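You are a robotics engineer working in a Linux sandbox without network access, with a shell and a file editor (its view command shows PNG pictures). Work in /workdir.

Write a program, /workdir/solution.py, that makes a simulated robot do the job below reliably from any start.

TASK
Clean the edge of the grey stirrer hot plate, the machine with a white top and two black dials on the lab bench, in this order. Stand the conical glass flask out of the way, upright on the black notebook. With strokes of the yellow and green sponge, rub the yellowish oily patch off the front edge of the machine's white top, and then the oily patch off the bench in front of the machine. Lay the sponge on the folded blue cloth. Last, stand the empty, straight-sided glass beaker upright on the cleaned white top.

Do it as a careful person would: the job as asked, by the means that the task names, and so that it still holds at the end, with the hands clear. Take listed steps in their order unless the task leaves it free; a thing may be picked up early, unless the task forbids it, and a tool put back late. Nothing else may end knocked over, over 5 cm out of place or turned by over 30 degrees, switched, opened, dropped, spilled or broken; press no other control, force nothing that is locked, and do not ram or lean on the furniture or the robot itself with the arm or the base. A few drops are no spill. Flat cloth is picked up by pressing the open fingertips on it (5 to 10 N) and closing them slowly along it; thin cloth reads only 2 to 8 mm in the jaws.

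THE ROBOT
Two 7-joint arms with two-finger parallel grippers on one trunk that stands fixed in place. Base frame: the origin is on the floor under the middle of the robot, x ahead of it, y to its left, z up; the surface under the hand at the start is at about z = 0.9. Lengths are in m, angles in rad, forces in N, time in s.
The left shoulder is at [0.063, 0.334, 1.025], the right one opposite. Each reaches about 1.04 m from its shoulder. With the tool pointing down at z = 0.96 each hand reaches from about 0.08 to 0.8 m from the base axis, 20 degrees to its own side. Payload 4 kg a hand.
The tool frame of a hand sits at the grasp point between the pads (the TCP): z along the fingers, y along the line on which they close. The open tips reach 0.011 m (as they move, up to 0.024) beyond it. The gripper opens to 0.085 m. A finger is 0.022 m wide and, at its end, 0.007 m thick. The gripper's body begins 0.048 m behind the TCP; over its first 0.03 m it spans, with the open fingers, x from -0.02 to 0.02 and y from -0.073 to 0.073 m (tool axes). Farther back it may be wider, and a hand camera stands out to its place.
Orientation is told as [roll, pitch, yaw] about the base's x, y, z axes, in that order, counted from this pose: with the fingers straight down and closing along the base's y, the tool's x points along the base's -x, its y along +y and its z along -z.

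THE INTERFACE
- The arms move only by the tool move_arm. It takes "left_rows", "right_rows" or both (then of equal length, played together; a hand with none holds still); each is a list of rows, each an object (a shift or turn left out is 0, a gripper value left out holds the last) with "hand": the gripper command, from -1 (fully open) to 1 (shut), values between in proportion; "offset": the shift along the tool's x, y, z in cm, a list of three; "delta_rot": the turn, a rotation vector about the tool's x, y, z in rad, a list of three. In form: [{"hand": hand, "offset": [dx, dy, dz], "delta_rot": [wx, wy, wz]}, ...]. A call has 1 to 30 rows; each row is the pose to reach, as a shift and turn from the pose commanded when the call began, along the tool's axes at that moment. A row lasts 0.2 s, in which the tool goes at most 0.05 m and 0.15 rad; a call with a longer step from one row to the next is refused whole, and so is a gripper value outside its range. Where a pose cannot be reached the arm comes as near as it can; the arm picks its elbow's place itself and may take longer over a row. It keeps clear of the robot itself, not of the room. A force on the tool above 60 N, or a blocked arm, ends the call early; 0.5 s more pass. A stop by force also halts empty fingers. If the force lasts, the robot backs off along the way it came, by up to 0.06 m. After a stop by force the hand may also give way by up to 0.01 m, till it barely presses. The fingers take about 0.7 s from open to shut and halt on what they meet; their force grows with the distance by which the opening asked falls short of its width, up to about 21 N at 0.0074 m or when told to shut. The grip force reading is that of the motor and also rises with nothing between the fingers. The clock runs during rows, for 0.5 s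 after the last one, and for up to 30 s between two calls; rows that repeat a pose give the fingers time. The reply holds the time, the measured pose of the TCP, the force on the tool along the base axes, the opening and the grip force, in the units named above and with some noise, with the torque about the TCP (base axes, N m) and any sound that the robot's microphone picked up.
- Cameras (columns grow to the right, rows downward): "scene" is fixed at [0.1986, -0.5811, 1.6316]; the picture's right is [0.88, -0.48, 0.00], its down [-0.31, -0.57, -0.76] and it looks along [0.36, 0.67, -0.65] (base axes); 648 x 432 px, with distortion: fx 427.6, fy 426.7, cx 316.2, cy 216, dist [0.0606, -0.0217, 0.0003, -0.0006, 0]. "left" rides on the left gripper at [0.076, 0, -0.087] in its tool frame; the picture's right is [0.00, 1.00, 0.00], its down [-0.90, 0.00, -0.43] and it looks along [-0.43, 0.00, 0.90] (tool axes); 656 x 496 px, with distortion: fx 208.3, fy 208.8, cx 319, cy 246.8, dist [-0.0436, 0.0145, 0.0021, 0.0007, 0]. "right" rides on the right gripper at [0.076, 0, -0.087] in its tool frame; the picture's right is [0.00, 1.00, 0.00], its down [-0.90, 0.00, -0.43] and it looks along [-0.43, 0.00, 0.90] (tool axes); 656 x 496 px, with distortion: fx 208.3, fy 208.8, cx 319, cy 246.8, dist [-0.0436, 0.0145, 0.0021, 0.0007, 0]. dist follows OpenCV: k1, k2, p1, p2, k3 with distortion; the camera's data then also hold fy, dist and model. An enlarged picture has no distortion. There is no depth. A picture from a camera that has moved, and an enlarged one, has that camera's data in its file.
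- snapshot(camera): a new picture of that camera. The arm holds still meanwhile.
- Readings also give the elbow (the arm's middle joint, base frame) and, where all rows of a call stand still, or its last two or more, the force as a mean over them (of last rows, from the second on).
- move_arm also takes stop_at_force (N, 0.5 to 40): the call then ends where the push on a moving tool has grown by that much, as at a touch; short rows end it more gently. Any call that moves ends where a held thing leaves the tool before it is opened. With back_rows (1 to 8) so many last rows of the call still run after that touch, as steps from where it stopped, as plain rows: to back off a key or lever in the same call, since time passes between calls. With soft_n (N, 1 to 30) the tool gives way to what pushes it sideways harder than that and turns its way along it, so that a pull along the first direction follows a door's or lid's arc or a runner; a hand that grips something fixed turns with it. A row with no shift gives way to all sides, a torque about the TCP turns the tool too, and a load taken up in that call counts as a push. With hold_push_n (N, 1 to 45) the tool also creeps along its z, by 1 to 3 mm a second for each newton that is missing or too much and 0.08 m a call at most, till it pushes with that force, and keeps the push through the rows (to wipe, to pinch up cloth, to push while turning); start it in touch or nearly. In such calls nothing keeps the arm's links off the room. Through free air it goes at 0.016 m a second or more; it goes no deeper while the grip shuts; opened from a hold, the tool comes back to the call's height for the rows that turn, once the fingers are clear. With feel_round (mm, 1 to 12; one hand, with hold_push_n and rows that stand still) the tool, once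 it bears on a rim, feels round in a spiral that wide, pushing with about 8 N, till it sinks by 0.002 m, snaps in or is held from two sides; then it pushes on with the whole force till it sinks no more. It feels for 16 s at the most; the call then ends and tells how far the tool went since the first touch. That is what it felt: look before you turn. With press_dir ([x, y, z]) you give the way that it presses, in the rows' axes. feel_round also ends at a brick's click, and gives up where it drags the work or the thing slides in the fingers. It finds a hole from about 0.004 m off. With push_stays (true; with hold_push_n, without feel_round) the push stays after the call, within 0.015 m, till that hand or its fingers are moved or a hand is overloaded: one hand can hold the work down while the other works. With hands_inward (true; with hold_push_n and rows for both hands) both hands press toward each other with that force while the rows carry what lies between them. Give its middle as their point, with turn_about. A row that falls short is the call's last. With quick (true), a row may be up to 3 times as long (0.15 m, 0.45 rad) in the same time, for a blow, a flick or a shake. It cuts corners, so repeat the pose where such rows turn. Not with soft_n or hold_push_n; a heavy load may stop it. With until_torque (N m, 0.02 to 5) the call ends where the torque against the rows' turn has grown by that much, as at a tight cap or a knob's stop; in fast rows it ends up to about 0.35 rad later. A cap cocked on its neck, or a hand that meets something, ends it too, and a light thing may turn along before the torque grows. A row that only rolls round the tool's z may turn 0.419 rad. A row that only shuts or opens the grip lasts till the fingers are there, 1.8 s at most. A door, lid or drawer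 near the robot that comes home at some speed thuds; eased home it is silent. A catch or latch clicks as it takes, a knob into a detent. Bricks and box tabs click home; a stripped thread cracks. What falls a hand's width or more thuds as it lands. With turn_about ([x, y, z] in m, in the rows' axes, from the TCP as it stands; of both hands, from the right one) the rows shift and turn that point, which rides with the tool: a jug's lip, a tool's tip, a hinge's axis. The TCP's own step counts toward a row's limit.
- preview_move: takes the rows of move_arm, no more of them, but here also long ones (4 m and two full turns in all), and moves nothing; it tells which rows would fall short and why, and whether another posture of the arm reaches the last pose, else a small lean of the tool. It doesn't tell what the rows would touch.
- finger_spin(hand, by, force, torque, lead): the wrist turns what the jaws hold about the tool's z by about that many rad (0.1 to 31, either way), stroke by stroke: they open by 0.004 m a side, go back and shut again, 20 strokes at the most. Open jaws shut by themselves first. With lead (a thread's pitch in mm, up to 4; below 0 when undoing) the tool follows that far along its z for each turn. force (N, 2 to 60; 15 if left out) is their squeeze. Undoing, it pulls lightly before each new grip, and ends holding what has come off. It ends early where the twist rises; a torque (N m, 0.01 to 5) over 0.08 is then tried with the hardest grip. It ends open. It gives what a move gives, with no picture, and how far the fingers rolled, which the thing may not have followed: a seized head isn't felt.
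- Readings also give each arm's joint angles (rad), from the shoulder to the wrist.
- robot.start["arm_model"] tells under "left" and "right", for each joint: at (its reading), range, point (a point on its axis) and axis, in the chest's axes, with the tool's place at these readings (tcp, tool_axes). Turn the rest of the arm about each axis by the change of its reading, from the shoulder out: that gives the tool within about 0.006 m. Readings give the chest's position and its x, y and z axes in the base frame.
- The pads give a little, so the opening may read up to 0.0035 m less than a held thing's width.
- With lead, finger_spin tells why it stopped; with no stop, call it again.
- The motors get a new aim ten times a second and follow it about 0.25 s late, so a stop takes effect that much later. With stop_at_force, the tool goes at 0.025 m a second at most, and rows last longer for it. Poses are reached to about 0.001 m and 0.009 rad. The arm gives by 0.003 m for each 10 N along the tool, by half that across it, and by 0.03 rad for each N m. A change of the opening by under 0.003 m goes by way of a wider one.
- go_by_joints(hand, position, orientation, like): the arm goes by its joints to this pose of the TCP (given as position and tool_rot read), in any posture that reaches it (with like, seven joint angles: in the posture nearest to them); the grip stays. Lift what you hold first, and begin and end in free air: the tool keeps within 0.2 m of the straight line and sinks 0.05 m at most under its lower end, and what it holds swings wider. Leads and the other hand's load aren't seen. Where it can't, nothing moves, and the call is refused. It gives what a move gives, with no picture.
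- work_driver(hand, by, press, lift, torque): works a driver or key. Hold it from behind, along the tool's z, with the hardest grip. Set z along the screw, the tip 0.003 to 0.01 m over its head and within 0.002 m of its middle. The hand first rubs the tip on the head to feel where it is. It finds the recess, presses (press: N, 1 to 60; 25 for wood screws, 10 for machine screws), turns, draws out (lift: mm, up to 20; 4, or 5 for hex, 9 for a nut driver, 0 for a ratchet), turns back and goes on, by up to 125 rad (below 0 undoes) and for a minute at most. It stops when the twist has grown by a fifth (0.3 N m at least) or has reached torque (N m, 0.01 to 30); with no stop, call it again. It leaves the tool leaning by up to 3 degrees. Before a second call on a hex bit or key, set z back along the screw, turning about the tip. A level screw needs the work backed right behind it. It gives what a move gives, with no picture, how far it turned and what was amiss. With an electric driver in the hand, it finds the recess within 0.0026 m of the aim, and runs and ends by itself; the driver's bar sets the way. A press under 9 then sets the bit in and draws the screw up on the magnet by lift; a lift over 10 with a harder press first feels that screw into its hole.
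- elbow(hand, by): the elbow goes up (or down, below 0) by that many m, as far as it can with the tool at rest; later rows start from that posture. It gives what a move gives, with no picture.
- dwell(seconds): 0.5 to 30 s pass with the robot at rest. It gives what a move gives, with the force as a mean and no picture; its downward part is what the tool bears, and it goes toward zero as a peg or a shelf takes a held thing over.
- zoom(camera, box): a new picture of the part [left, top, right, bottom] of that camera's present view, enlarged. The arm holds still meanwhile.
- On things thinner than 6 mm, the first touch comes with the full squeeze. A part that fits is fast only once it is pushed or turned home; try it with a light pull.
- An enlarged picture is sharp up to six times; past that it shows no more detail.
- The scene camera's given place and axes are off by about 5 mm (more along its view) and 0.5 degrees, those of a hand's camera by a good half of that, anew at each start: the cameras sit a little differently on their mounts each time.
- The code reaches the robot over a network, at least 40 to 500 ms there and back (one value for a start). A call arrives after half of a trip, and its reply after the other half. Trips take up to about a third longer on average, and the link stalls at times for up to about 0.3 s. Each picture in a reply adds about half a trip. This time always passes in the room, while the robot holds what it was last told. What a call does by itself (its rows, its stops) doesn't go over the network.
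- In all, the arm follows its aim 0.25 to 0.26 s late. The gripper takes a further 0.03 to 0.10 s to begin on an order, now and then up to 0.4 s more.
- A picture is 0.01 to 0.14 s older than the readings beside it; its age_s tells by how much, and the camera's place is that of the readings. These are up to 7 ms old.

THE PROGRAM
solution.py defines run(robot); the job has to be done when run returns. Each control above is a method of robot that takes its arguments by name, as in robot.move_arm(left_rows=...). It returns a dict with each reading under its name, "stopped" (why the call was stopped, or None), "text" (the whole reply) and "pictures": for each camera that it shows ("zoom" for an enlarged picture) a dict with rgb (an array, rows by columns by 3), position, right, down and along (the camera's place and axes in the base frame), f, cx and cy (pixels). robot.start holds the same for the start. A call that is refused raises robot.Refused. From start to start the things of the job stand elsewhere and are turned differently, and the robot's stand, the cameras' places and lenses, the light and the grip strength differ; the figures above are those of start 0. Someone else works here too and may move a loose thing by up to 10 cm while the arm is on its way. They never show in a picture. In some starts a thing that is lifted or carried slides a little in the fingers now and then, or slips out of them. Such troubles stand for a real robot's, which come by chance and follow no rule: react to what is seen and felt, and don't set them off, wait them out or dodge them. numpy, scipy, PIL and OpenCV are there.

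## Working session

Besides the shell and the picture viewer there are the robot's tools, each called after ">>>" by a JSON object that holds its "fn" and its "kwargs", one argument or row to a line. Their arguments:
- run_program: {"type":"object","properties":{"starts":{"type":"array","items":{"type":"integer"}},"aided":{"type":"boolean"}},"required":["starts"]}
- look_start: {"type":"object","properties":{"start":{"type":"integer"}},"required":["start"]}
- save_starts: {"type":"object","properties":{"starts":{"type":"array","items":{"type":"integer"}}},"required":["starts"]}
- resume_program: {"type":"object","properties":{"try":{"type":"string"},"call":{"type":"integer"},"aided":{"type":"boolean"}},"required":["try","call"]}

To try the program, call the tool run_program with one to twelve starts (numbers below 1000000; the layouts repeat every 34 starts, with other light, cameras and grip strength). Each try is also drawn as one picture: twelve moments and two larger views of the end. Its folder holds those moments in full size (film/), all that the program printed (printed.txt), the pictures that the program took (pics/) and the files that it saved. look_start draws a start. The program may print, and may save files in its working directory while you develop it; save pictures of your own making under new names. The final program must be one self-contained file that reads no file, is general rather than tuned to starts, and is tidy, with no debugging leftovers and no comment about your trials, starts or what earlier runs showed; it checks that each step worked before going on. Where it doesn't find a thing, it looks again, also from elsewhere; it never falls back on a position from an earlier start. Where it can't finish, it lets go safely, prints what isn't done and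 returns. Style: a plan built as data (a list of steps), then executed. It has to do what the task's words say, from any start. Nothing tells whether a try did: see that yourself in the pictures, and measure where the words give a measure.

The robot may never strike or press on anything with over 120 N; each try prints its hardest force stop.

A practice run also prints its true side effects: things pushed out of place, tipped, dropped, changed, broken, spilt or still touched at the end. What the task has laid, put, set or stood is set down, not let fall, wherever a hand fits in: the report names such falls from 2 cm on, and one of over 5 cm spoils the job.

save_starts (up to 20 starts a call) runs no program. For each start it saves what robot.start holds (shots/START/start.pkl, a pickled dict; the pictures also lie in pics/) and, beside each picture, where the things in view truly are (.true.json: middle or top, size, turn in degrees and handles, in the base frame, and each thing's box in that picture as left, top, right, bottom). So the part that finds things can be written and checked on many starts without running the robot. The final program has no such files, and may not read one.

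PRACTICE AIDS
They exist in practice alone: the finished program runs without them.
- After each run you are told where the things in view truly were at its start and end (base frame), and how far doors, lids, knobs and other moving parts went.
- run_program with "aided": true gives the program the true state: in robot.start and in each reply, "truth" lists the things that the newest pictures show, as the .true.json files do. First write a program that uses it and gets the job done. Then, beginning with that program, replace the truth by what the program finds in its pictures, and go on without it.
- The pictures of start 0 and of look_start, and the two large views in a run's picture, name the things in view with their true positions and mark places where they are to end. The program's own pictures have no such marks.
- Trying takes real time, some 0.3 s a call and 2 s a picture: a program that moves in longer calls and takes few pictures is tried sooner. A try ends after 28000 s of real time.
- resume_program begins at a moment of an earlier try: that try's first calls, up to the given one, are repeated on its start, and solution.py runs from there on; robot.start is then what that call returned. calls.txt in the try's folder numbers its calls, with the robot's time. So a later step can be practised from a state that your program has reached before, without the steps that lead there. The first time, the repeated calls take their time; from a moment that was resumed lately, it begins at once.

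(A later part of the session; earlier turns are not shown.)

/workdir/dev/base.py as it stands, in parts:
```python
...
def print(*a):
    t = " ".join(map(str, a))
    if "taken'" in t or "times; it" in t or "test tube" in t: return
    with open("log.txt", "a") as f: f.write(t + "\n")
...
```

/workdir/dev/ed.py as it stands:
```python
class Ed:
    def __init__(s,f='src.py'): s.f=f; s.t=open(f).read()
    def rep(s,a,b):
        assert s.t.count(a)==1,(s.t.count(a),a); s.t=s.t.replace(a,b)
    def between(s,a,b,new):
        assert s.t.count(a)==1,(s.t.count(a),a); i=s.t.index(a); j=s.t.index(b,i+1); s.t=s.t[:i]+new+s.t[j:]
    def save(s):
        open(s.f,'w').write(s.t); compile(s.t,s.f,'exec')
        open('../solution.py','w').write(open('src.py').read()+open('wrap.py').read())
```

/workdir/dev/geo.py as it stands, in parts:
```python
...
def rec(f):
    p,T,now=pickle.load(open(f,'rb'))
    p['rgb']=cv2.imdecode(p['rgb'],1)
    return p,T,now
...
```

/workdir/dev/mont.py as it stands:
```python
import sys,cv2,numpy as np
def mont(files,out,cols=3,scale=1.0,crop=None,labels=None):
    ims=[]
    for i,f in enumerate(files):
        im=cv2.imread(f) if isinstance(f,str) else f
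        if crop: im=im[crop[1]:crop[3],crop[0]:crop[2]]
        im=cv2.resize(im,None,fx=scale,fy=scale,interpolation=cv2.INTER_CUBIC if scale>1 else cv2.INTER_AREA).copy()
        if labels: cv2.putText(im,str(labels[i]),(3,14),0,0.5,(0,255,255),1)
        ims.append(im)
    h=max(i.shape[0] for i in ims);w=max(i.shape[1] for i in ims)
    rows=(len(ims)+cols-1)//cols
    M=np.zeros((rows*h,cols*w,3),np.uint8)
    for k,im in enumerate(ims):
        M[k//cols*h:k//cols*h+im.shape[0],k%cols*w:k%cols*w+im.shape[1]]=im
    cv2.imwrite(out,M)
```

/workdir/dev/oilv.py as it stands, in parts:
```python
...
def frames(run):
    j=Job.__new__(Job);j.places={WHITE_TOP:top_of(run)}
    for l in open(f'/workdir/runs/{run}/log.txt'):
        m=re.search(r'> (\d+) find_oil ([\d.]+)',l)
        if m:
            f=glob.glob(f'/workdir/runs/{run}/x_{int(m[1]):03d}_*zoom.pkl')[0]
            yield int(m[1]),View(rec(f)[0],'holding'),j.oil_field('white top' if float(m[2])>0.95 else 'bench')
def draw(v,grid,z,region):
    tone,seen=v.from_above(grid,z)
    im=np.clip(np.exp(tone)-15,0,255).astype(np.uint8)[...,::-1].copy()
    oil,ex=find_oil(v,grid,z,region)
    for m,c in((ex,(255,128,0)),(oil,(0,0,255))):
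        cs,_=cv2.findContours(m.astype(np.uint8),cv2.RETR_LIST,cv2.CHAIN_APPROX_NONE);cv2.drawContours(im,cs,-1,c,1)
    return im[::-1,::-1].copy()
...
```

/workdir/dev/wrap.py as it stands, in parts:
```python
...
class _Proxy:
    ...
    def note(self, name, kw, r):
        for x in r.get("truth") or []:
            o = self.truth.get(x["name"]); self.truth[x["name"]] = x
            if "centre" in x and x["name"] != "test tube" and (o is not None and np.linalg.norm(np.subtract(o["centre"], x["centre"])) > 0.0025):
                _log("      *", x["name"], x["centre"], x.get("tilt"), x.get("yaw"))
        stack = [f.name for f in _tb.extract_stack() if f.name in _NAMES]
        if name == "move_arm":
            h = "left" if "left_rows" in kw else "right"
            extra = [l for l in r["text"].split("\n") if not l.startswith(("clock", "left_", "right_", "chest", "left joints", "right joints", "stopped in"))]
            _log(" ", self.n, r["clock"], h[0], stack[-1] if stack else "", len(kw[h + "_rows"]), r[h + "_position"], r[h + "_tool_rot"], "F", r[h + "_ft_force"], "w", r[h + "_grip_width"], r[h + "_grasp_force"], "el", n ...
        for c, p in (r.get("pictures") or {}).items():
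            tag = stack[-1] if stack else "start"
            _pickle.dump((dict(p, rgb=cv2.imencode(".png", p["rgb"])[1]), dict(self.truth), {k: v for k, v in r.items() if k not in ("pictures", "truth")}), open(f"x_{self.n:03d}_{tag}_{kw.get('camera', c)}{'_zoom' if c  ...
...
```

>>> {"fn": "run_program", "kwargs": {
  "starts": [0,1,2,3,4,8],
  "aided": true
}}

```text
start 0: the program ran to its end; ended at 303 s after 139 calls; force stops 0; side effects: none; picture: runs/009_start0/film.png
truly, at the start (base frame, m): conical flask middle [0.596, 0.156, 1.072], turned 4.0 degrees; notebook middle [0.47, -0.21, 0.906], turned 90.0 degrees; sponge middle [0.401, 0.008, 0.916]; folded cleaning cloth middle [0.69, -0.06, 0.91], turned 90.0 degrees; lab beaker middle [0.34, 0.346, 0.947], turned 90.0 degrees; stirrer plate heat dial middle [0.471, 0.215, 0.95], turned to 270.0 degrees (shut 270.0, open 0.0); stirrer plate stir dial middle [0.471, 0.125, 0.95], turned to 0.0 degrees (shut 0.0, open 180.0); lab balance side door middle [0.568, 0.339, 1.091], slid to 0.0 (shut 0.0, open 0.108); lab balance tare button middle [0.423, 0.378, 0.951], slid to -0.0 (shut 0.0, open 0.002); stirring rod middle [0.318, -0.25, 0.903], turned -87.0 degrees; stirrer plate middle [0.612, 0.17, 0.95], turned -90.0 degrees; measuring cylinder middle [0.668, -0.22, 1.025], turned -90.0 degrees; balance pan middle [0.568, 0.44, 0.993], turned 90.0 degrees; lab balance middle [0.543, 0.44, 1.055], turned -90.0 degrees
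truly, at the end (base frame, m): conical flask middle [0.471, -0.203, 0.985], turned -21.0 degrees; notebook middle [0.47, -0.21, 0.906], turned 90.0 degrees; sponge middle [0.684, -0.052, 0.936]; folded cleaning cloth middle [0.689, -0.06, 0.91], turned 90.0 degrees; lab beaker middle [0.626, 0.174, 1.047], turned 31.0 degrees; plate top [0.628, 0.17, 1.0], turned -90.0 degrees; lab balance side door middle [0.568, 0.339, 1.091], slid to 0.0 (shut 0.0, open 0.108); lab balance tare button middle [0.423, 0.378, 0.951], slid to -0.0 (shut 0.0, open 0.002); stirrer plate heat dial middle [0.471, 0.215, 0.95], turned to 270.0 degrees (shut 270.0, open 0.0); balance pan middle [0.568, 0.44, 0.993], turned 90.0 degrees; measuring cylinder middle [0.668, -0.22, 1.025], turned -90.0 degrees; lab balance middle [0.543, 0.44, 1.055], turned -90.0 degrees; stirrer plate stir dial middle [0.471, 0.125, 0.95], turned to 0.0 degrees (shut 0.0, open 180.0); stirring rod middle [0.318, -0.25, 0.903], turned -87.0 degrees
truly, parts that move: stirrer plate heat dial turns from 270 (shut) to 0 (open) degrees: 270 at the start, 270 to 270 on the way, 270 at the end; stirrer plate stir dial turns from 0 (shut) to 180 (open) degrees: 0 at the start, 0 to 0 on the way, 0 at the end; lab balance side door slides from 0 (shut) to 108 (open) mm: 0 at the start, 0 to 0 on the way, 0 at the end; lab balance tare button slides from 0 (shut) to 2 (open) mm: -0 at the start, -0 to -0 on the way, -0 at the end; right lab bench gas tap turns from 0 (shut) to 88 (open) degrees: 0 at the start, 0 to 0 on the way, 0 at the end; top lab bench drawer slides from 0 (shut) to 525 (open) mm: 0 at the start, 0 to 0 on the way, 0 at the end; second lab bench drawer slides from 0 (shut) to 525 (open) mm: 0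 at the start, 0 to 0 on the way, 0 at the end; socket switch turns from -7 (shut) to 7 (open) degrees: -7 at the start, -7 to -7 on the way, -7 at the end
All steps are done.

start 1: the program ran to its end; ended at 246 s after 118 calls; force stops 0; side effects: none; picture: runs/009_start1/film.png
truly, at the start (base frame, m): conical flask middle [0.608, 0.07, 1.072], turned 90.0 degrees; notebook middle [0.44, -0.306, 0.906], turned -171.0 degrees; sponge middle [0.516, -0.117, 0.916]; folded cleaning cloth middle [0.69, -0.16, 0.91], turned 90.0 degrees; lab beaker middle [0.336, 0.161, 0.947], turned -16.0 degrees; plate top [0.628, 0.07, 1.0], turned -90.0 degrees; lab balance side door middle [0.568, 0.239, 1.091], slid to 0.0 (shut 0.0, open 0.108); stirrer plate heat dial middle [0.471, 0.115, 0.95], turned to 270.0 degrees (shut 270.0, open 0.0); stirrer plate stir dial middle [0.471, 0.025, 0.95], turned to 0.0 degrees (shut 0.0, open 180.0); lab balance tare button middle [0.423, 0.278, 0.951], slid to -0.0 (shut 0.0, open 0.002); stirring rod middle [0.318, -0.35, 0.903], turned -87.0 degrees; stirrer plate middle [0.613, 0.07, 0.95], turned -90.0 degrees; balance pan middle [0.568, 0.34, 0.993], turned 90.0 degrees; lab balance middle [0.543, 0.34, 1.055], turned -90.0 degrees; measuring cylinder middle [0.668, -0.32, 1.025], turned -90.0 degrees
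truly, at the end (base frame, m): conical flask middle [0.439, -0.305, 0.985], turned 57.0 degrees; notebook middle [0.44, -0.306, 0.906], turned -171.0 degrees; sponge middle [0.519, -0.117, 0.916]; folded cleaning cloth middle [0.69, -0.16, 0.91], turned 90.0 degrees; lab beaker middle [0.336, 0.161, 0.947], turned -16.0 degrees; plate top [0.628, 0.07, 1.0], turned -90.0 degrees; lab balance side door middle [0.568, 0.239, 1.091], slid to 0.0 (shut 0.0, open 0.108); lab balance tare button middle [0.423, 0.278, 0.951], slid to -0.0 (shut 0.0, open 0.002); stirrer plate stir dial middle [0.471, 0.025, 0.95], turned to 0.0 degrees (shut 0.0, open 180.0); balance pan middle [0.568, 0.34, 0.993], turned 90.0 degrees; lab balance middle [0.543, 0.34, 1.055], turned -90.0 degrees; stirrer plate heat dial middle [0.471, 0.115, 0.95], turned to 270.0 degrees (shut 270.0, open 0.0); stirrer plate middle [0.613, 0.07, 0.95], turned -90.0 degrees; measuring cylinder middle [0.668, -0.32, 1.025], turned -90.0 degrees
truly, parts that move: lab balance side door slides from 0 (shut) to 108 (open) mm: 0 at the start, 0 to 0 on the way, 0 at the end; stirrer plate heat dial turns from 270 (shut) to 0 (open) degrees: 270 at the start, 270 to 270 on the way, 270 at the end; stirrer plate stir dial turns from 0 (shut) to 180 (open) degrees: 0 at the start, 0 to 0 on the way, 0 at the end; lab balance tare button slides from 0 (shut) to 2 (open) mm: -0 at the start, -0 to -0 on the way, -0 at the end; right lab bench gas tap turns from 0 (shut) to 88 (open) degrees: 0 at the start, 0 to 0 on the way, 0 at the end; top lab bench drawer slides from 0 (shut) to 525 (open) mm: 0 at the start, 0 to 0 on the way, 0 at the end
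Could not rub the oil off the white top: the right hand fell short of its aim.
Could not rub the oil off the white top: the right hand fell short of its aim.
Could not rub the oil off the white top: the right hand fell short of its aim.
Could not rub the oil off the white top: the right hand fell short of its aim.
Could not rub the oil off the white top: the right hand fell short of its aim.
Not done: rub the oil off the white top; rub the oil off the bench; lay the sponge on the cloth; take the right hand clear; stand the beaker on the white top; take the left hand clear.

start 2: the program ran to its end; ended at 320 s after 147 calls; force stops 0; side effects: none; picture: runs/009_start2/film.png
truly, at the start (base frame, m): conical flask middle [0.545, 0.107, 1.072], turned -120.0 degrees; notebook middle [0.424, -0.219, 0.906], turned 12.0 degrees; sponge middle [0.357, -0.007, 0.916]; folded cleaning cloth middle [0.711, -0.096, 0.915], turned 89.0 degrees; lab beaker middle [0.342, 0.217, 0.947], turned -110.0 degrees; lab balance side door middle [0.518, 0.289, 1.091], slid to 0.0 (shut 0.0, open 0.108); stirrer plate heat dial middle [0.421, 0.165, 0.95], turned to 270.0 degrees (shut 270.0, open 0.0); stirrer plate stir dial middle [0.421, 0.075, 0.95], turned to 0.0 degrees (shut 0.0, open 180.0); lab balance tare button middle [0.373, 0.328, 0.951], slid to -0.0 (shut 0.0, open 0.002); stirrer plate middle [0.563, 0.12, 0.95], turned -90.0 degrees; measuring cylinder middle [0.618, -0.27, 1.025], turned -90.0 degrees; stirring rod middle [0.268, -0.3, 0.903], turned -87.0 degrees; balance pan middle [0.518, 0.39, 0.993], turned 90.0 degrees; lab balance middle [0.493, 0.39, 1.055], turned -90.0 degrees
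truly, at the end (base frame, m): conical flask middle [0.424, -0.221, 0.985], turned -145.0 degrees; notebook middle [0.424, -0.219, 0.906], turned 12.0 degrees; sponge middle [0.709, -0.097, 0.937]; folded cleaning cloth middle [0.711, -0.096, 0.915], turned 89.0 degrees; lab beaker middle [0.577, 0.121, 1.047], turned -70.0 degrees; plate top [0.578, 0.12, 1.0], turned -90.0 degrees; lab balance side door middle [0.518, 0.289, 1.091], slid to 0.0 (shut 0.0, open 0.108); lab balance tare button middle [0.373, 0.328, 0.951], slid to -0.0 (shut 0.0, open 0.002); balance pan middle [0.518, 0.39, 0.993], turned 90.0 degrees; lab balance middle [0.493, 0.39, 1.055], turned -90.0 degrees; stirrer plate stir dial middle [0.421, 0.075, 0.95], turned to 0.0 degrees (shut 0.0, open 180.0); stirrer plate heat dial middle [0.421, 0.165, 0.95], turned to 270.0 degrees (shut 270.0, open 0.0); measuring cylinder middle [0.618, -0.27, 1.025], turned -90.0 degrees; test tube middle [0.817, -0.221, 1.299], turned 158.0 degrees; test tube middle [0.817, -0.251, 1.299], turned 158.0 degrees; stirrer plate middle [0.563, 0.12, 0.95], turned -90.0 degrees
truly, parts that move: lab balance side door slides from 0 (shut) to 108 (open) mm: 0 at the start, 0 to 0 on the way, 0 at the end; stirrer plate heat dial turns from 270 (shut) to 0 (open) degrees: 270 at the start, 270 to 270 on the way, 270 at the end; stirrer plate stir dial turns from 0 (shut) to 180 (open) degrees: 0 at the start, 0 to 0 on the way, 0 at the end; lab balance tare button slides from 0 (shut) to 2 (open) mm: -0 at the start, -0 to -0 on the way, -0 at the end; right lab bench gas tap turns from 0 (shut) to 88 (open) degrees: 0 at the start, 0 to 0 on the way, 0 at the end; top lab bench drawer slides from 0 (shut) to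 525 (open) mm: 0 at the start, 0 to 0 on the way, 0 at the end; second lab bench drawer slides from 0 (shut) to 525 (open) mm: 0 at the start, 0 to 0 on the way, 0 at the end; socket switch turns from -7 (shut) to 7 (open) degrees: -7 at the start, -7 to -7 on the way, -7 at the end
All steps are done.

start 3: the program ran to its end; ended at 353 s after 131 calls; force stops 0; side effects: none; picture: runs/009_start3/film.png
truly, at the start (base frame, m): conical flask middle [0.619, 0.167, 1.072], turned 144.0 degrees; notebook middle [0.47, -0.21, 0.906], turned 90.0 degrees; sponge middle [0.557, -0.006, 0.916]; folded cleaning cloth middle [0.748, -0.047, 0.91], turned -85.0 degrees; lab beaker middle [0.34, 0.346, 0.947], turned 90.0 degrees; plate top [0.628, 0.17, 1.0], turned -90.0 degrees; stirrer plate heat dial middle [0.471, 0.215, 0.95], turned to 270.0 degrees (shut 270.0, open 0.0); stirrer plate stir dial middle [0.471, 0.125, 0.95], turned to 0.0 degrees (shut 0.0, open 180.0); lab balance side door middle [0.568, 0.339, 1.091], slid to 0.0 (shut 0.0, open 0.108); lab balance tare button middle [0.423, 0.378, 0.951], slid to -0.0 (shut 0.0, open 0.002); stirring rod middle [0.318, -0.25, 0.903], turned -87.0 degrees; stirrer plate middle [0.612, 0.17, 0.95], turned -90.0 degrees; measuring cylinder middle [0.668, -0.22, 1.025], turned -90.0 degrees; balance pan middle [0.568, 0.44, 0.993], turned 90.0 degrees; lab balance middle [0.543, 0.44, 1.055], turned -90.0 degrees
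truly, at the end (base frame, m): conical flask middle [0.469, -0.205, 0.985], turned 120.0 degrees; notebook middle [0.47, -0.21, 0.906], turned 90.0 degrees; sponge middle [0.736, -0.049, 0.936]; folded cleaning cloth middle [0.748, -0.047, 0.91], turned -85.0 degrees; lab beaker middle [0.631, 0.169, 1.047], turned 30.0 degrees; plate top [0.628, 0.17, 1.0], turned -90.0 degrees; lab balance side door middle [0.568, 0.339, 1.091], slid to 0.0 (shut 0.0, open 0.108); lab balance tare button middle [0.423, 0.378, 0.951], slid to -0.0 (shut 0.0, open 0.002); stirrer plate heat dial middle [0.471, 0.215, 0.95], turned to 270.0 degrees (shut 270.0, open 0.0); balance pan middle [0.568, 0.44, 0.993], turned 90.0 degrees; measuring cylinder middle [0.668, -0.22, 1.025], turned -90.0 degrees; lab balance middle [0.543, 0.44, 1.055], turned -90.0 degrees; stirring rod middle [0.318, -0.25, 0.903], turned -87.0 degrees; stirrer plate stir dial middle [0.471, 0.125, 0.95], turned to 0.0 degrees (shut 0.0, open 180.0)
truly, parts that move: stirrer plate heat dial turns from 270 (shut) to 0 (open) degrees: 270 at the start, 270 to 270 on the way, 270 at the end; stirrer plate stir dial turns from 0 (shut) to 180 (open) degrees: 0 at the start, 0 to 0 on the way, 0 at the end; lab balance side door slides from 0 (shut) to 108 (open) mm: 0 at the start, 0 to 0 on the way, 0 at the end; lab balance tare button slides from 0 (shut) to 2 (open) mm: -0 at the start, -0 to -0 on the way, -0 at the end; right lab bench gas tap turns from 0 (shut) to 88 (open) degrees: 0 at the start, 0 to 0 on the way, 0 at the end; second socket switch turns from -7 (shut) to 7 (open) degrees: 7 at the start, 7 to 7 on the way, 7 at the end; top lab bench drawer slides from 0 (shut) to 525 (open) mm: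 0 at the start, 0 to 0 on the way, 0 at the end; second lab bench drawer slides from 0 (shut) to 525 (open) mm: 0 at the start, 0 to 0 on the way, 0 at the end
All steps are done.

start 4: the program ran to its end; ended at 499 s after 261 calls; force stops 0; side effects: beaker tipped; picture: runs/009_start4/film.png
truly, at the start (base frame, m): conical flask middle [0.597, 0.121, 1.072], turned -146.0 degrees; notebook middle [0.47, -0.26, 0.906], turned 90.0 degrees; sponge middle [0.441, -0.068, 0.916]; folded cleaning cloth middle [0.69, -0.11, 0.91], turned 90.0 degrees; lab beaker middle [0.342, 0.202, 0.947], turned -172.0 degrees; plate top [0.628, 0.12, 1.0], turned -90.0 degrees; stirrer plate heat dial middle [0.471, 0.165, 0.95], turned to 270.0 degrees (shut 270.0, open 0.0); lab balance side door middle [0.568, 0.289, 1.091], slid to 0.0 (shut 0.0, open 0.108); stirrer plate stir dial middle [0.471, 0.075, 0.95], turned to 0.0 degrees (shut 0.0, open 180.0); lab balance tare button middle [0.423, 0.328, 0.951], slid to -0.0 (shut 0.0, open 0.002); stirring rod middle [0.318, -0.3, 0.903], turned -87.0 degrees; stirrer plate middle [0.613, 0.12, 0.95], turned -90.0 degrees; balance pan middle [0.568, 0.39, 0.993], turned 90.0 degrees; lab balance middle [0.543, 0.39, 1.055], turned -90.0 degrees; measuring cylinder middle [0.668, -0.27, 1.025], turned -90.0 degrees
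truly, at the end (base frame, m): conical flask middle [0.474, -0.251, 0.985], turned 176.0 degrees; notebook middle [0.47, -0.26, 0.906], turned 90.0 degrees; sponge middle [0.442, -0.067, 0.916]; folded cleaning cloth middle [0.69, -0.11, 0.91], turned 90.0 degrees; lab beaker middle [0.304, 0.295, 0.936], turned -174.0 degrees; plate top [0.628, 0.12, 1.0], turned -90.0 degrees; lab balance side door middle [0.568, 0.289, 1.091], slid to 0.0 (shut 0.0, open 0.108); lab balance tare button middle [0.423, 0.328, 0.951], slid to -0.0 (shut 0.0, open 0.002); balance pan middle [0.568, 0.39, 0.993], turned 90.0 degrees; stirrer plate stir dial middle [0.471, 0.075, 0.95], turned to 0.0 degrees (shut 0.0, open 180.0); lab balance middle [0.543, 0.39, 1.055], turned -90.0 degrees; stirrer plate heat dial middle [0.471, 0.165, 0.95], turned to 270.0 degrees (shut 270.0, open 0.0); measuring cylinder middle [0.668, -0.27, 1.025], turned -90.0 degrees; stirring rod middle [0.318, -0.3, 0.903], turned -87.0 degrees
truly, parts that move: stirrer plate heat dial turns from 270 (shut) to 0 (open) degrees: 270 at the start, 270 to 270 on the way, 270 at the end; lab balance side door slides from 0 (shut) to 108 (open) mm: 0 at the start, 0 to 0 on the way, 0 at the end; stirrer plate stir dial turns from 0 (shut) to 180 (open) degrees: 0 at the start, 0 to 0 on the way, 0 at the end; lab balance tare button slides from 0 (shut) to 2 (open) mm: -0 at the start, -0 to -0 on the way, -0 at the end; right lab bench gas tap turns from 0 (shut) to 88 (open) degrees: 0 at the start, 0 to 0 on the way, 0 at the end; top lab bench drawer slides from 0 (shut) to 525 (open) mm: 0 at the start, 0 to 0 on the way, 0 at the end; second lab bench drawer slides from 0 (shut) to 525 (open) mm: 0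 at the start, 0 to 0 on the way, 0 at the end
Could not rub the oil off the bench: there is no room for the strokes.
Could not rub the oil off the bench: there is no room for the strokes.
Could not rub the oil off the bench: there is no room for the strokes.
Could not rub the oil off the bench: there is no room for the strokes.
Could not rub the oil off the bench: stopped in row 9 (left hand): the held thing left the tool; the commanded pose is now the measured one.
Not done: rub the oil off the bench; lay the sponge on the cloth; take the right hand clear; stand the beaker on the white top; take the left hand clear.

start 8: the program ran to its end; ended at 517 s after 220 calls; force stops 0; side effects: none; picture: runs/009_start8/film.png
truly, at the start (base frame, m): conical flask middle [0.658, 0.17, 1.072], turned 90.0 degrees; notebook middle [0.52, -0.21, 0.906], turned 90.0 degrees; sponge middle [0.55, -0.032, 0.916]; folded cleaning cloth middle [0.803, -0.054, 0.91], turned -82.0 degrees; lab beaker middle [0.38, 0.253, 0.947], turned -100.0 degrees; plate top [0.678, 0.17, 1.0], turned -90.0 degrees; stirrer plate heat dial middle [0.521, 0.215, 0.95], turned to 270.0 degrees (shut 270.0, open 0.0); stirrer plate stir dial middle [0.521, 0.125, 0.95], turned to 0.0 degrees (shut 0.0, open 180.0); lab balance side door middle [0.618, 0.339, 1.091], slid to 0.0 (shut 0.0, open 0.108); stirring rod middle [0.368, -0.25, 0.903], turned -87.0 degrees; lab balance tare button middle [0.473, 0.378, 0.951], slid to -0.0 (shut 0.0, open 0.002); stirrer plate middle [0.662, 0.17, 0.95], turned -90.0 degrees; measuring cylinder middle [0.718, -0.22, 1.025], turned -90.0 degrees; balance pan middle [0.618, 0.44, 0.993], turned 90.0 degrees
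truly, at the end (base frame, m): conical flask middle [0.525, -0.211, 0.985], turned 65.0 degrees; notebook middle [0.52, -0.21, 0.906], turned 90.0 degrees; sponge middle [0.807, -0.059, 0.936]; folded cleaning cloth middle [0.803, -0.054, 0.91], turned -82.0 degrees; lab beaker middle [0.684, 0.174, 1.047], turned -65.0 degrees; plate top [0.678, 0.17, 1.0], turned -90.0 degrees; lab balance tare button middle [0.473, 0.378, 0.951], slid to -0.0 (shut 0.0, open 0.002); lab balance side door middle [0.618, 0.339, 1.091], slid to 0.0 (shut 0.0, open 0.108); stirrer plate heat dial middle [0.521, 0.215, 0.95], turned to 270.0 degrees (shut 270.0, open 0.0); stirring rod middle [0.368, -0.25, 0.903], turned -87.0 degrees; stirrer plate stir dial middle [0.521, 0.125, 0.95], turned to 0.0 degrees (shut 0.0, open 180.0); balance pan middle [0.618, 0.44, 0.993], turned 90.0 degrees; measuring cylinder middle [0.718, -0.22, 1.025], turned -90.0 degrees; lab balance middle [0.593, 0.44, 1.055], turned -90.0 degrees
truly, parts that move: stirrer plate heat dial turns from 270 (shut) to 0 (open) degrees: 270 at the start, 270 to 270 on the way, 270 at the end; stirrer plate stir dial turns from 0 (shut) to 180 (open) degrees: 0 at the start, 0 to 0 on the way, 0 at the end; lab balance side door slides from 0 (shut) to 108 (open) mm: 0 at the start, 0 to 0 on the way, 0 at the end; lab balance tare button slides from 0 (shut) to 2 (open) mm: -0 at the start, -0 to -0 on the way, -0 at the end; right lab bench gas tap turns from 0 (shut) to 88 (open) degrees: 0 at the start, 0 to 0 on the way, 0 at the end; socket switch turns from -7 (shut) to 7 (open) degrees: -7 at the start, -7 to -7 on the way, -7 at the end; top lab bench drawer slides from 0 (shut) to 525 (open) mm: 0 at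 the start, 0 to 0 on the way, 0 at the end; second lab bench drawer slides from 0 (shut) to 525 (open) mm: 0 at the start, 0 to 0 on the way, 0 at the end
Could not lay the sponge on the cloth: the cloth did not stay in one place.
All steps are done.
```

```bash
cd /workdir; grep -m1 -B7 SETBACK runs/009_start1/log.txt | cut -c1-520; echo; grep -m1 -A4 "oil off the bench" runs/009_start4/log.txt | cut -c1-200;  grep -n "find_oil 0.9\|lanes\|rim_sag beaker\|measure_glass beaker" runs/009_start4/log.txt | cut -c1-160|head -14; grep -B14 -A8 "left the tool" runs/009_start4/log.txt | cut -c1-260; echo; grep  "blue cloth" runs/009_start8/log.txt | cut -c1-160|head -12; grep -A60 "STEP stand the beaker" runs/009_start0/log.txt | grep "rim_sag\|\*\|take_glass" | cut -c1-150
```

```text
      * sponge [0.449, -0.035, 1.089] None None
  36 68.3 r look_for_oil 18 [0.447, -0.0365, 1.1107] [0.0, 0.452, -2.483] F [1.0, 0.2, 0.7] w 0.0312 9.9 el [0.11, -0.33, 1.44]  
    > 37 sponge_sits_well [0.447, -0.0365, 1.1107, 0.6586, 0.452] => True 
    > 38 find_oil 1.0000 <18606 cells> => [<814 cells>, <16809 cells>] 
    > lanes [[[0.5952, 0.0133, 1.028, 0.2696, 0.45], [0.5617, 0.1347, 1.028, 0.2696, 0.45]], [[0.5923, 0.0125, 1.028, 0.2696, 0.45], [0.5612, 0.1253, 1.028, 0.2696, 0.45]]] room 0.0339
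      * sponge [0.522, 0.025, 1.089] None None
  39 72.0 r rub 10 [0.5201, 0.0241, 1.1099] [-0.009, 0.452, -2.697] F [-0.5, 0.3, -0.4] w 0.0312 10.2 el [0.33, -0.34, 1.35]  ['right hand out of reach, approached as far as the arm can: row 5 (row 5: joint 1 at its end (1 is at the shoulder); short by 0.02 m and 0.052 rad)']
SETBACK

STEP rub the oil off the bench
    > choose look_for_oil [[0.2741, -0.0264, 1.01, 0.9693, 0.45]] room 0.1448
      * sponge [0.276, -0.021, 0.989] None None
  55 98.0 r look_for_oil 11 [0.2722, -0.0255, 1.0115] [0.0, 0.45, -2.172] F [-0.9, 0.3, 0.1] w 0.0312 9.3 el [0.03, -0.36, 1.45]  
    > 56 sponge_sits_well [0.2722, -0.0255, 1.0115, 0.9696, 0.45] => True 
8:    > 6 measure_glass beaker (0.3375 0.2000 z0.900 yaw0) => (0.3399 0.2000 z0.900 yaw9) score 0.79
69:    > lanes [[[0.5862, 0.0595, 1.028, 0.1243, 0.45], [0.5706, 0.1845, 1.028, 0.1243, 0.45]]] room 0.0313
91:    > 57 find_oil 0.9000 <26921 cells> => [<2559 cells>, <25055 cells>] 
92:    > 59 measure_glass beaker (0.3399 0.2000 z0.900 yaw9) => (0.3399 0.2000 z0.900 yaw9) score 0.79
93:    > lanes [[[0.3817, 0.0586, 0.928, 0.543, 0.45], [0.3538, 0.1048, 0.928, 0.543, 0.45]], [[0.3761, 0.0848, 0.928, 1.343, 0.45], [0.3352, 0.0943, 0.928, 1.3
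140:    > 90 find_oil 0.9000 <15555 cells> => [<38 cells>, <15555 cells>] 
141:    > 92 measure_glass beaker (0.3399 0.2000 z0.900 yaw9) => (0.3399 0.2000 z0.900 yaw9) score 0.79
142:    > lanes None None
147:    > 96 measure_glass beaker (0.3399 0.2000 z0.900 yaw9) => (0.3391 0.2008 z0.900 yaw3) score 0.87
151:    > 99 rim_sag beaker [0.3389, 0.2041, 0.9671, -0.4499, 0.249] => 0.0030 
155:    > 102 rim_sag beaker [0.3391, 0.2037, 1.0302, -0.4499, 0.249] => 0.0060 
158:    > 104 rim_sag beaker [0.3392, 0.2043, 1.0907, -0.4578, 0.25] => 0.0030 
161:    > lanes None None
197:    > 127 find_oil 0.9000 <15696 cells> => [<49 cells>, <15696 cells>] 
      * sponge [0.412, -0.11, 1.259] None None
  241 459.4 r rest 18 [0.4091, -0.1101, 1.2804] [-0.002, 0.329, -3.142] F [-0.4, -0.9, -0.2] w 0.032 10.4 el [0.11, -0.31, 1.44]  
    > choose glass_grasp [[0.3244, 0.2135, 1.0445, -0.4321, 0.25], [0.3423, 0.2052, 0.967, -0.4321, 0.25], [0.3423, 0.2052, 0.992, -0.4321, 0.25]] room 0.0871
  242 461.0 l line_up 5 [0.3243, 0.2137, 1.0446] [0.0, 0.25, 2.708] F [-0.3, 0.3, -0.5] w 0.0848 0.1 el [-0.03, 0.35, 1.44]  
    > 244 measure_glass beaker (0.3423 0.2052 z0.900 yaw18) => (0.3423 0.2052 z0.900 yaw15) score 0.86
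    > 244 camera_skew [0.3243, 0.2137, 1.0446, -0.4336, 0.25] => [-0.0007, -0.0016] 
  245 462.8 l take_glass 5 [0.3306, 0.2123, 1.0206] [0.0, 0.248, 2.709] F [-0.8, 0.1, 0.2] w 0.0848 0.1 el [-0.01, 0.35, 1.44]  
  246 465.7 l take_glass 12 [0.3429, 0.2062, 0.9663] [0.0, 0.248, 2.707] F [0.3, 0.3, 0.3] w 0.0848 0.0 el [0.04, 0.34, 1.44]  
    > 247 rim_sag beaker [0.3429, 0.2062, 0.9663, -0.4346, 0.248] => 0.0000 
  248 467.5 l take_glass 3 [0.3432, 0.2063, 0.9667] [0.0, 0.249, 2.709] F [0.4, -0.6, 0.1] w 0.069 44.2 el [0.04, 0.34, 1.44]  
      * lab beaker [0.345, 0.208, 1.01] 0 -164.0
  249 469.8 l lift_glass 9 [0.3436, 0.2071, 1.0294] [0.0, 0.248, 2.709] F [0.0, -0.6, -0.5] w 0.069 43.3 el [0.0, 0.35, 1.44]  
    > 250 rim_sag beaker [0.3436, 0.2071, 1.0294, -0.4326, 0.248] => 0.0000 
      * lab beaker [0.304, 0.295, 0.936] 89 -174.0
  251 472.3 l lift_glass 9 [0.3419, 0.2065, 1.0879] [0.0, 0.248, 2.709] F [-0.4, 0.1, 0.4] w 0.0568 0.0 el [-0.02, 0.34, 1.44] stopped in row 9 (left hand): the held thing left the tool; the commanded p 
SETBACK
STEP free the left hand
  252 473.7 l put_back 3 [0.3419, 0.2065, 1.088] [0.0, 0.248, 2.709] F [0.9, -0.2, 0.3] w 0.085 0.1 el [-0.02, 0.34, 1.44]  
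  253 475.2 l put_back 5 [0.33, 0.2118, 1.1372] [0.0, 0.25, 2.709] F [0.7, -0.8, 0.9] w 0.085 0.0 el [-0.03, 0.35, 1.43]  
STEP free the right hand
      * sponge [0.445, -0.068, 0.967] None None
  254 481.0 r put_back 26 [0.4401, -0.068, 0.9873] [0.0, 0.454, -3.061] F [-0.2, -0.3, 0.6] w 0.032 10.0 el [0.14, -0.29, 1.44]  
      * sponge [0.445, -0.067, 0.918] None None

    > 4 find_slab [., ., ., .] blue cloth [0.5500, -0.0300] [0.3700, 0.5200] => (0.8020 -0.0540 z0.920 yaw9) score 0.65
    > 152 find_slab [.] blue cloth [0.802, -0.054] 0.2500 => (0.8140 -0.0540 z0.920 yaw9) score 0.40
    > 154 find_slab [.] blue cloth [0.814, -0.054] 0.2500 => (0.8340 -0.0500 z0.920 yaw9) score 0.33
    > 156 find_slab [.] blue cloth [0.834, -0.05] 0.2500 => (0.8380 -0.0500 z0.920 yaw9) score 0.32
    > 158 find_slab [.] blue cloth [0.838, -0.05] 0.2500 => (0.8020 -0.0540 z0.920 yaw6) score 0.25
    > 159 find_slab [.] blue cloth [0.838, -0.05] 0.2500 => None score 0.14
    > 161 find_slab [., .] blue cloth [0.5500, -0.0300] [0.3700, 0.5200] => (0.8020 -0.0580 z0.920 yaw9) score 0.49
    > 164 find_slab [.] blue cloth [0.802, -0.058] 0.2500 => (0.8140 -0.0540 z0.920 yaw9) score 0.40
    > 166 find_slab [.] blue cloth [0.814, -0.054] 0.2500 => (0.8340 -0.0500 z0.920 yaw9) score 0.33
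    > 182 find_slab [.] blue cloth [0.834, -0.05] 0.2500 => (0.8340 -0.0540 z0.920 yaw6) score 0.33
    > 184 find_slab [.] blue cloth [0.834, -0.054] 0.2500 => (0.8020 -0.0540 z0.920 yaw6) score 0.27
    > 185 find_slab [.] blue cloth [0.834, -0.054] 0.2500 => None score 0.14
  122 275.3 l take_glass 4 [0.3291, 0.3386, 1.021] [-0.009, 0.248, -2.391] F [0.2, -0.1, -0.1] w 0.0854 0.0 el [-0.02, 0.32, 1.44]  
  123 278.3 l take_glass 12 [0.3395, 0.3463, 0.9663] [0.0, 0.252, -2.39] F [1.1, 0.2, 0.3] w 0.0854 0.0 el [0.02, 0.33, 1.44]  
    > 124 rim_sag beaker [0.3395, 0.3463, 0.9663, 0.7516, 0.252] => 0.0000 
  125 280.1 l take_glass 3 [0.3394, 0.3463, 0.9667] [0.002, 0.252, -2.39] F [-0.6, 0.3, -0.1] w 0.068 20.9 el [0.03, 0.33, 1.44]  
      * lab beaker [0.339, 0.346, 1.011] 0 90.0
    > 127 rim_sag beaker [0.3388, 0.3469, 1.0302, 0.7511, 0.252] => 0.0030 
      * lab beaker [0.34, 0.345, 1.072] 0 90.0
    > 129 rim_sag beaker [0.3396, 0.3457, 1.091, 0.7516, 0.252] => 0.0060 
      * lab beaker [0.626, 0.174, 1.072] 0 31.0
    > 132 rim_sag beaker [0.6265, 0.1748, 1.0909, -0.2681, 0.251] => 0.0030 
      * lab beaker [0.626, 0.174, 1.048] 0 31.0
```

```bash
cd /workdir/dev; python3 - <<'E'
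from geo import *
from mont import mont
import glob
from oilv import frames,draw
G=lambda r,n:rec(glob.glob(f'/workdir/runs/{r}/x_{n:03d}_*.pkl')[0])
ims=[G('009_start8',n)[0]['rgb'][...,::-1] for n in(152,158,159)]
ims+=[cv2.resize(draw(v,*f),None,fx=1.6,fy=1.6) for n,v,f in frames('009_start4') if n in(57,90,127)]
mont(ims,'m1.png',3,0.65)
for f in sorted(glob.glob('/workdir/runs/009_start1/x_0[0-5]*right.pkl')):
    now=rec(f)[2];print(f[-32:],now['right_position'],now['right_joint angles'],now['right_elbow'])
E
```

```text
009_start1/x_000_start_right.pkl [0.335, -0.1708, 1.2009] [0.553, 0.023, 0.035, 1.339, 0.0, 1.778, 2.623] [0.07, -0.3282, 1.4462]Traceback (most recent call last):
  File "<stdin>", line 10, in <module>
KeyError: 'right_position'
```

View /workdir/dev/m1.png

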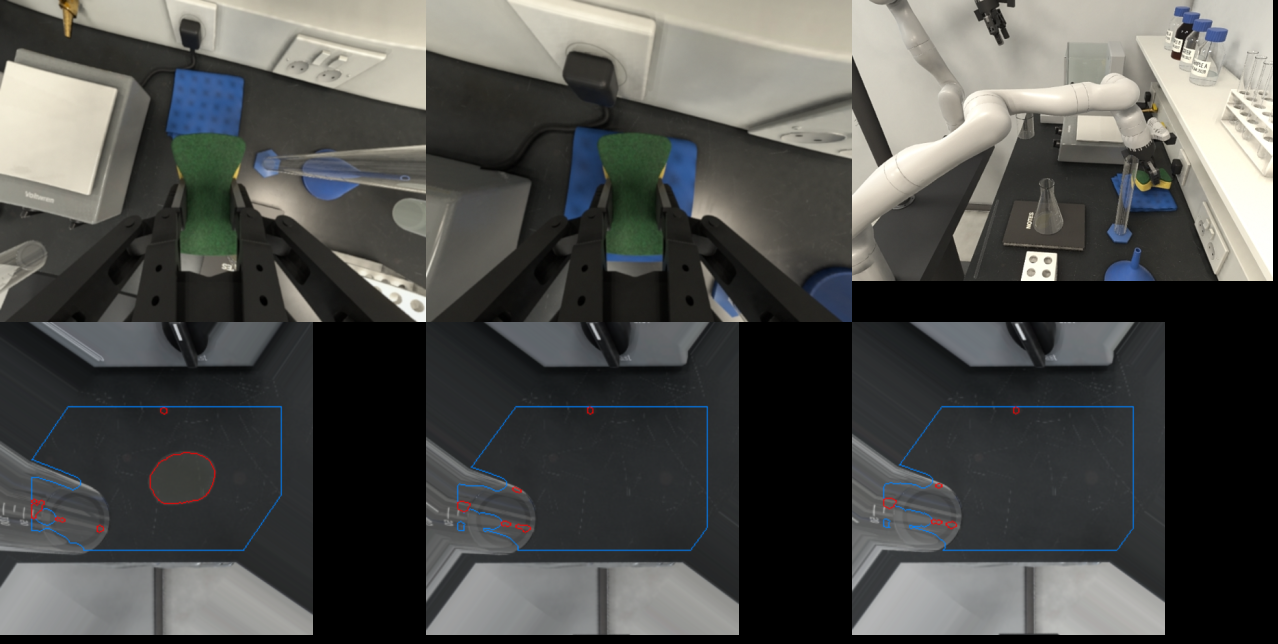

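```bash
cd /workdir/dev; head -5 ../runs/009_start1/calls.txt | cut -c1-300; grep -v "^ *[>*]" ../runs/009_start1/log.txt | head -28 | cut -c1-170; python3 - <<'E'
from ed import Ed
w=Ed('wrap.py')
w.rep('"el", np.round(r[h + "_elbow"], 2).tolist(),','"el", np.round(r[h + "_elbow"], 2).tolist(), "q", np.round(r[h + "_joint angles"], 1).tolist(),')
w.save()
E
```

```text
1 6.1 s move_arm
2 12.2 s move_arm
3 12.5 s snapshot
4 12.8 s snapshot
5 15.1 s zoom
STEP find the things on the bench
  1 6.1 l survey 27 [0.2993, 0.3498, 1.2599] [0.0, 0.351, 3.138] F [0.4, -0.4, 0.9] w 0.0852 0.0 el [-0.09, 0.33, 1.42]  
  2 12.2 r survey 27 [0.4098, -0.1097, 1.2801] [-0.002, 0.328, 3.14] F [0.0, 0.5, -0.6] w 0.0854 0.1 el [0.1, -0.3, 1.44]  
STEP stand the flask on the notebook
  7 19.9 r line_up 13 [0.5682, 0.0395, 1.1888] [0.007, 0.649, -2.499] F [0.8, 0.6, -0.2] w 0.0854 0.0 el [0.16, -0.26, 1.43]  
  10 22.3 r take_glass 5 [0.5827, 0.0507, 1.1684] [-0.005, 0.653, -2.506] F [0.0, -0.2, -0.3] w 0.0854 0.1 el [0.18, -0.25, 1.42]  
  11 25.3 r take_glass 11 [0.6092, 0.0699, 1.1257] [0.0, 0.646, -2.503] F [-0.1, 0.0, -0.6] w 0.0854 0.0 el [0.21, -0.23, 1.4]  
  13 27.8 r take_glass 3 [0.6093, 0.0696, 1.1254] [0.002, 0.644, -2.503] F [0.4, 0.3, -0.1] w 0.0371 43.2 el [0.21, -0.23, 1.41]  
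  14 29.5 r lift_glass 5 [0.6083, 0.0703, 1.1495] [0.0, 0.646, -2.503] F [0.0, -0.1, -1.0] w 0.0371 42.5 el [0.21, -0.23, 1.41]  
  16 34.8 r stand_glass 21 [0.4362, -0.3057, 1.1489] [-0.004, 0.654, -3.072] F [0.6, -0.5, -1.8] w 0.0371 42.7 el [-0.06, -0.39, 1.42]  
  20 38.1 r stand_glass 7 [0.4389, -0.3069, 1.0638] [0.005, 0.649, -3.067] F [0.4, 0.6, -0.2] w 0.0371 43.2 el [-0.03, -0.38, 1.43]  
  22 41.8 r touch_down 16 [0.4397, -0.3061, 1.0385] [-0.009, 0.647, -3.074] F [0.1, 0.6, 1.1] w 0.0371 43.0 el [-0.02, -0.37, 1.44] stopped in row 12 (right hand): the fo
  23 43.7 r release 3 [0.4397, -0.306, 1.0385] [-0.007, 0.647, -3.074] F [0.3, -0.4, 0.3] w 0.0447 0.0 el [-0.02, -0.37, 1.44]  
  24 45.5 r release 3 [0.4397, -0.3061, 1.0385] [-0.007, 0.647, -3.074] F [-0.6, -0.2, 0.4] w 0.0848 0.1 el [-0.02, -0.37, 1.44]  
  25 47.6 r release 7 [0.3914, -0.3097, 1.1029] [0.007, 0.651, -3.065] F [0.3, 0.6, -0.2] w 0.0848 0.1 el [-0.1, -0.4, 1.41]  
STEP take the sponge
  29 53.7 r take_sponge 21 [0.5347, -0.1601, 1.0267] [-0.002, 0.455, -1.131] F [-0.8, -0.1, -0.7] w 0.0848 0.0 el [0.34, -0.46, 1.31]  
  31 55.9 r take_sponge 5 [0.5254, -0.135, 0.9732] [0.002, 0.448, -1.128] F [-0.5, 0.2, 0.2] w 0.0848 0.1 el [0.35, -0.46, 1.3]  
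  32 58.7 r take_sponge 10 [0.5165, -0.116, 0.9273] [-0.001, 0.45, -1.138] F [0.3, 0.1, 0.4] w 0.0848 0.0 el [0.37, -0.46, 1.28]  
  33 61.6 r take_sponge 3 [0.5176, -0.1157, 0.9312] [-0.002, 0.449, -1.136] F [0.0, -1.6, 6.9] w 0.0316 12.9 el [0.36, -0.46, 1.29]  
  34 63.7 r take_sponge 7 [0.5143, -0.116, 0.995] [-0.002, 0.449, -1.136] F [-0.7, -0.1, -0.5] w 0.0312 10.4 el [0.35, -0.46, 1.31]  
STEP rub the oil off the white top
  36 68.3 r look_for_oil 18 [0.447, -0.0365, 1.1107] [0.0, 0.452, -2.483] F [1.0, 0.2, 0.7] w 0.0312 9.9 el [0.11, -0.33, 1.44]  
  39 72.0 r rub 10 [0.5201, 0.0241, 1.1099] [-0.009, 0.452, -2.697] F [-0.5, 0.3, -0.4] w 0.0312 10.2 el [0.33, -0.34, 1.35]  ['right hand out of reach, approached as far
SETBACK
STEP free the left hand
STEP free the right hand
  40 77.8 r put_back 25 [0.5165, -0.1155, 0.9887] [0.005, 0.447, -1.131] F [-0.1, 0.4, -0.5] w 0.0312 9.7 el [0.42, -0.49, 1.18]  
```

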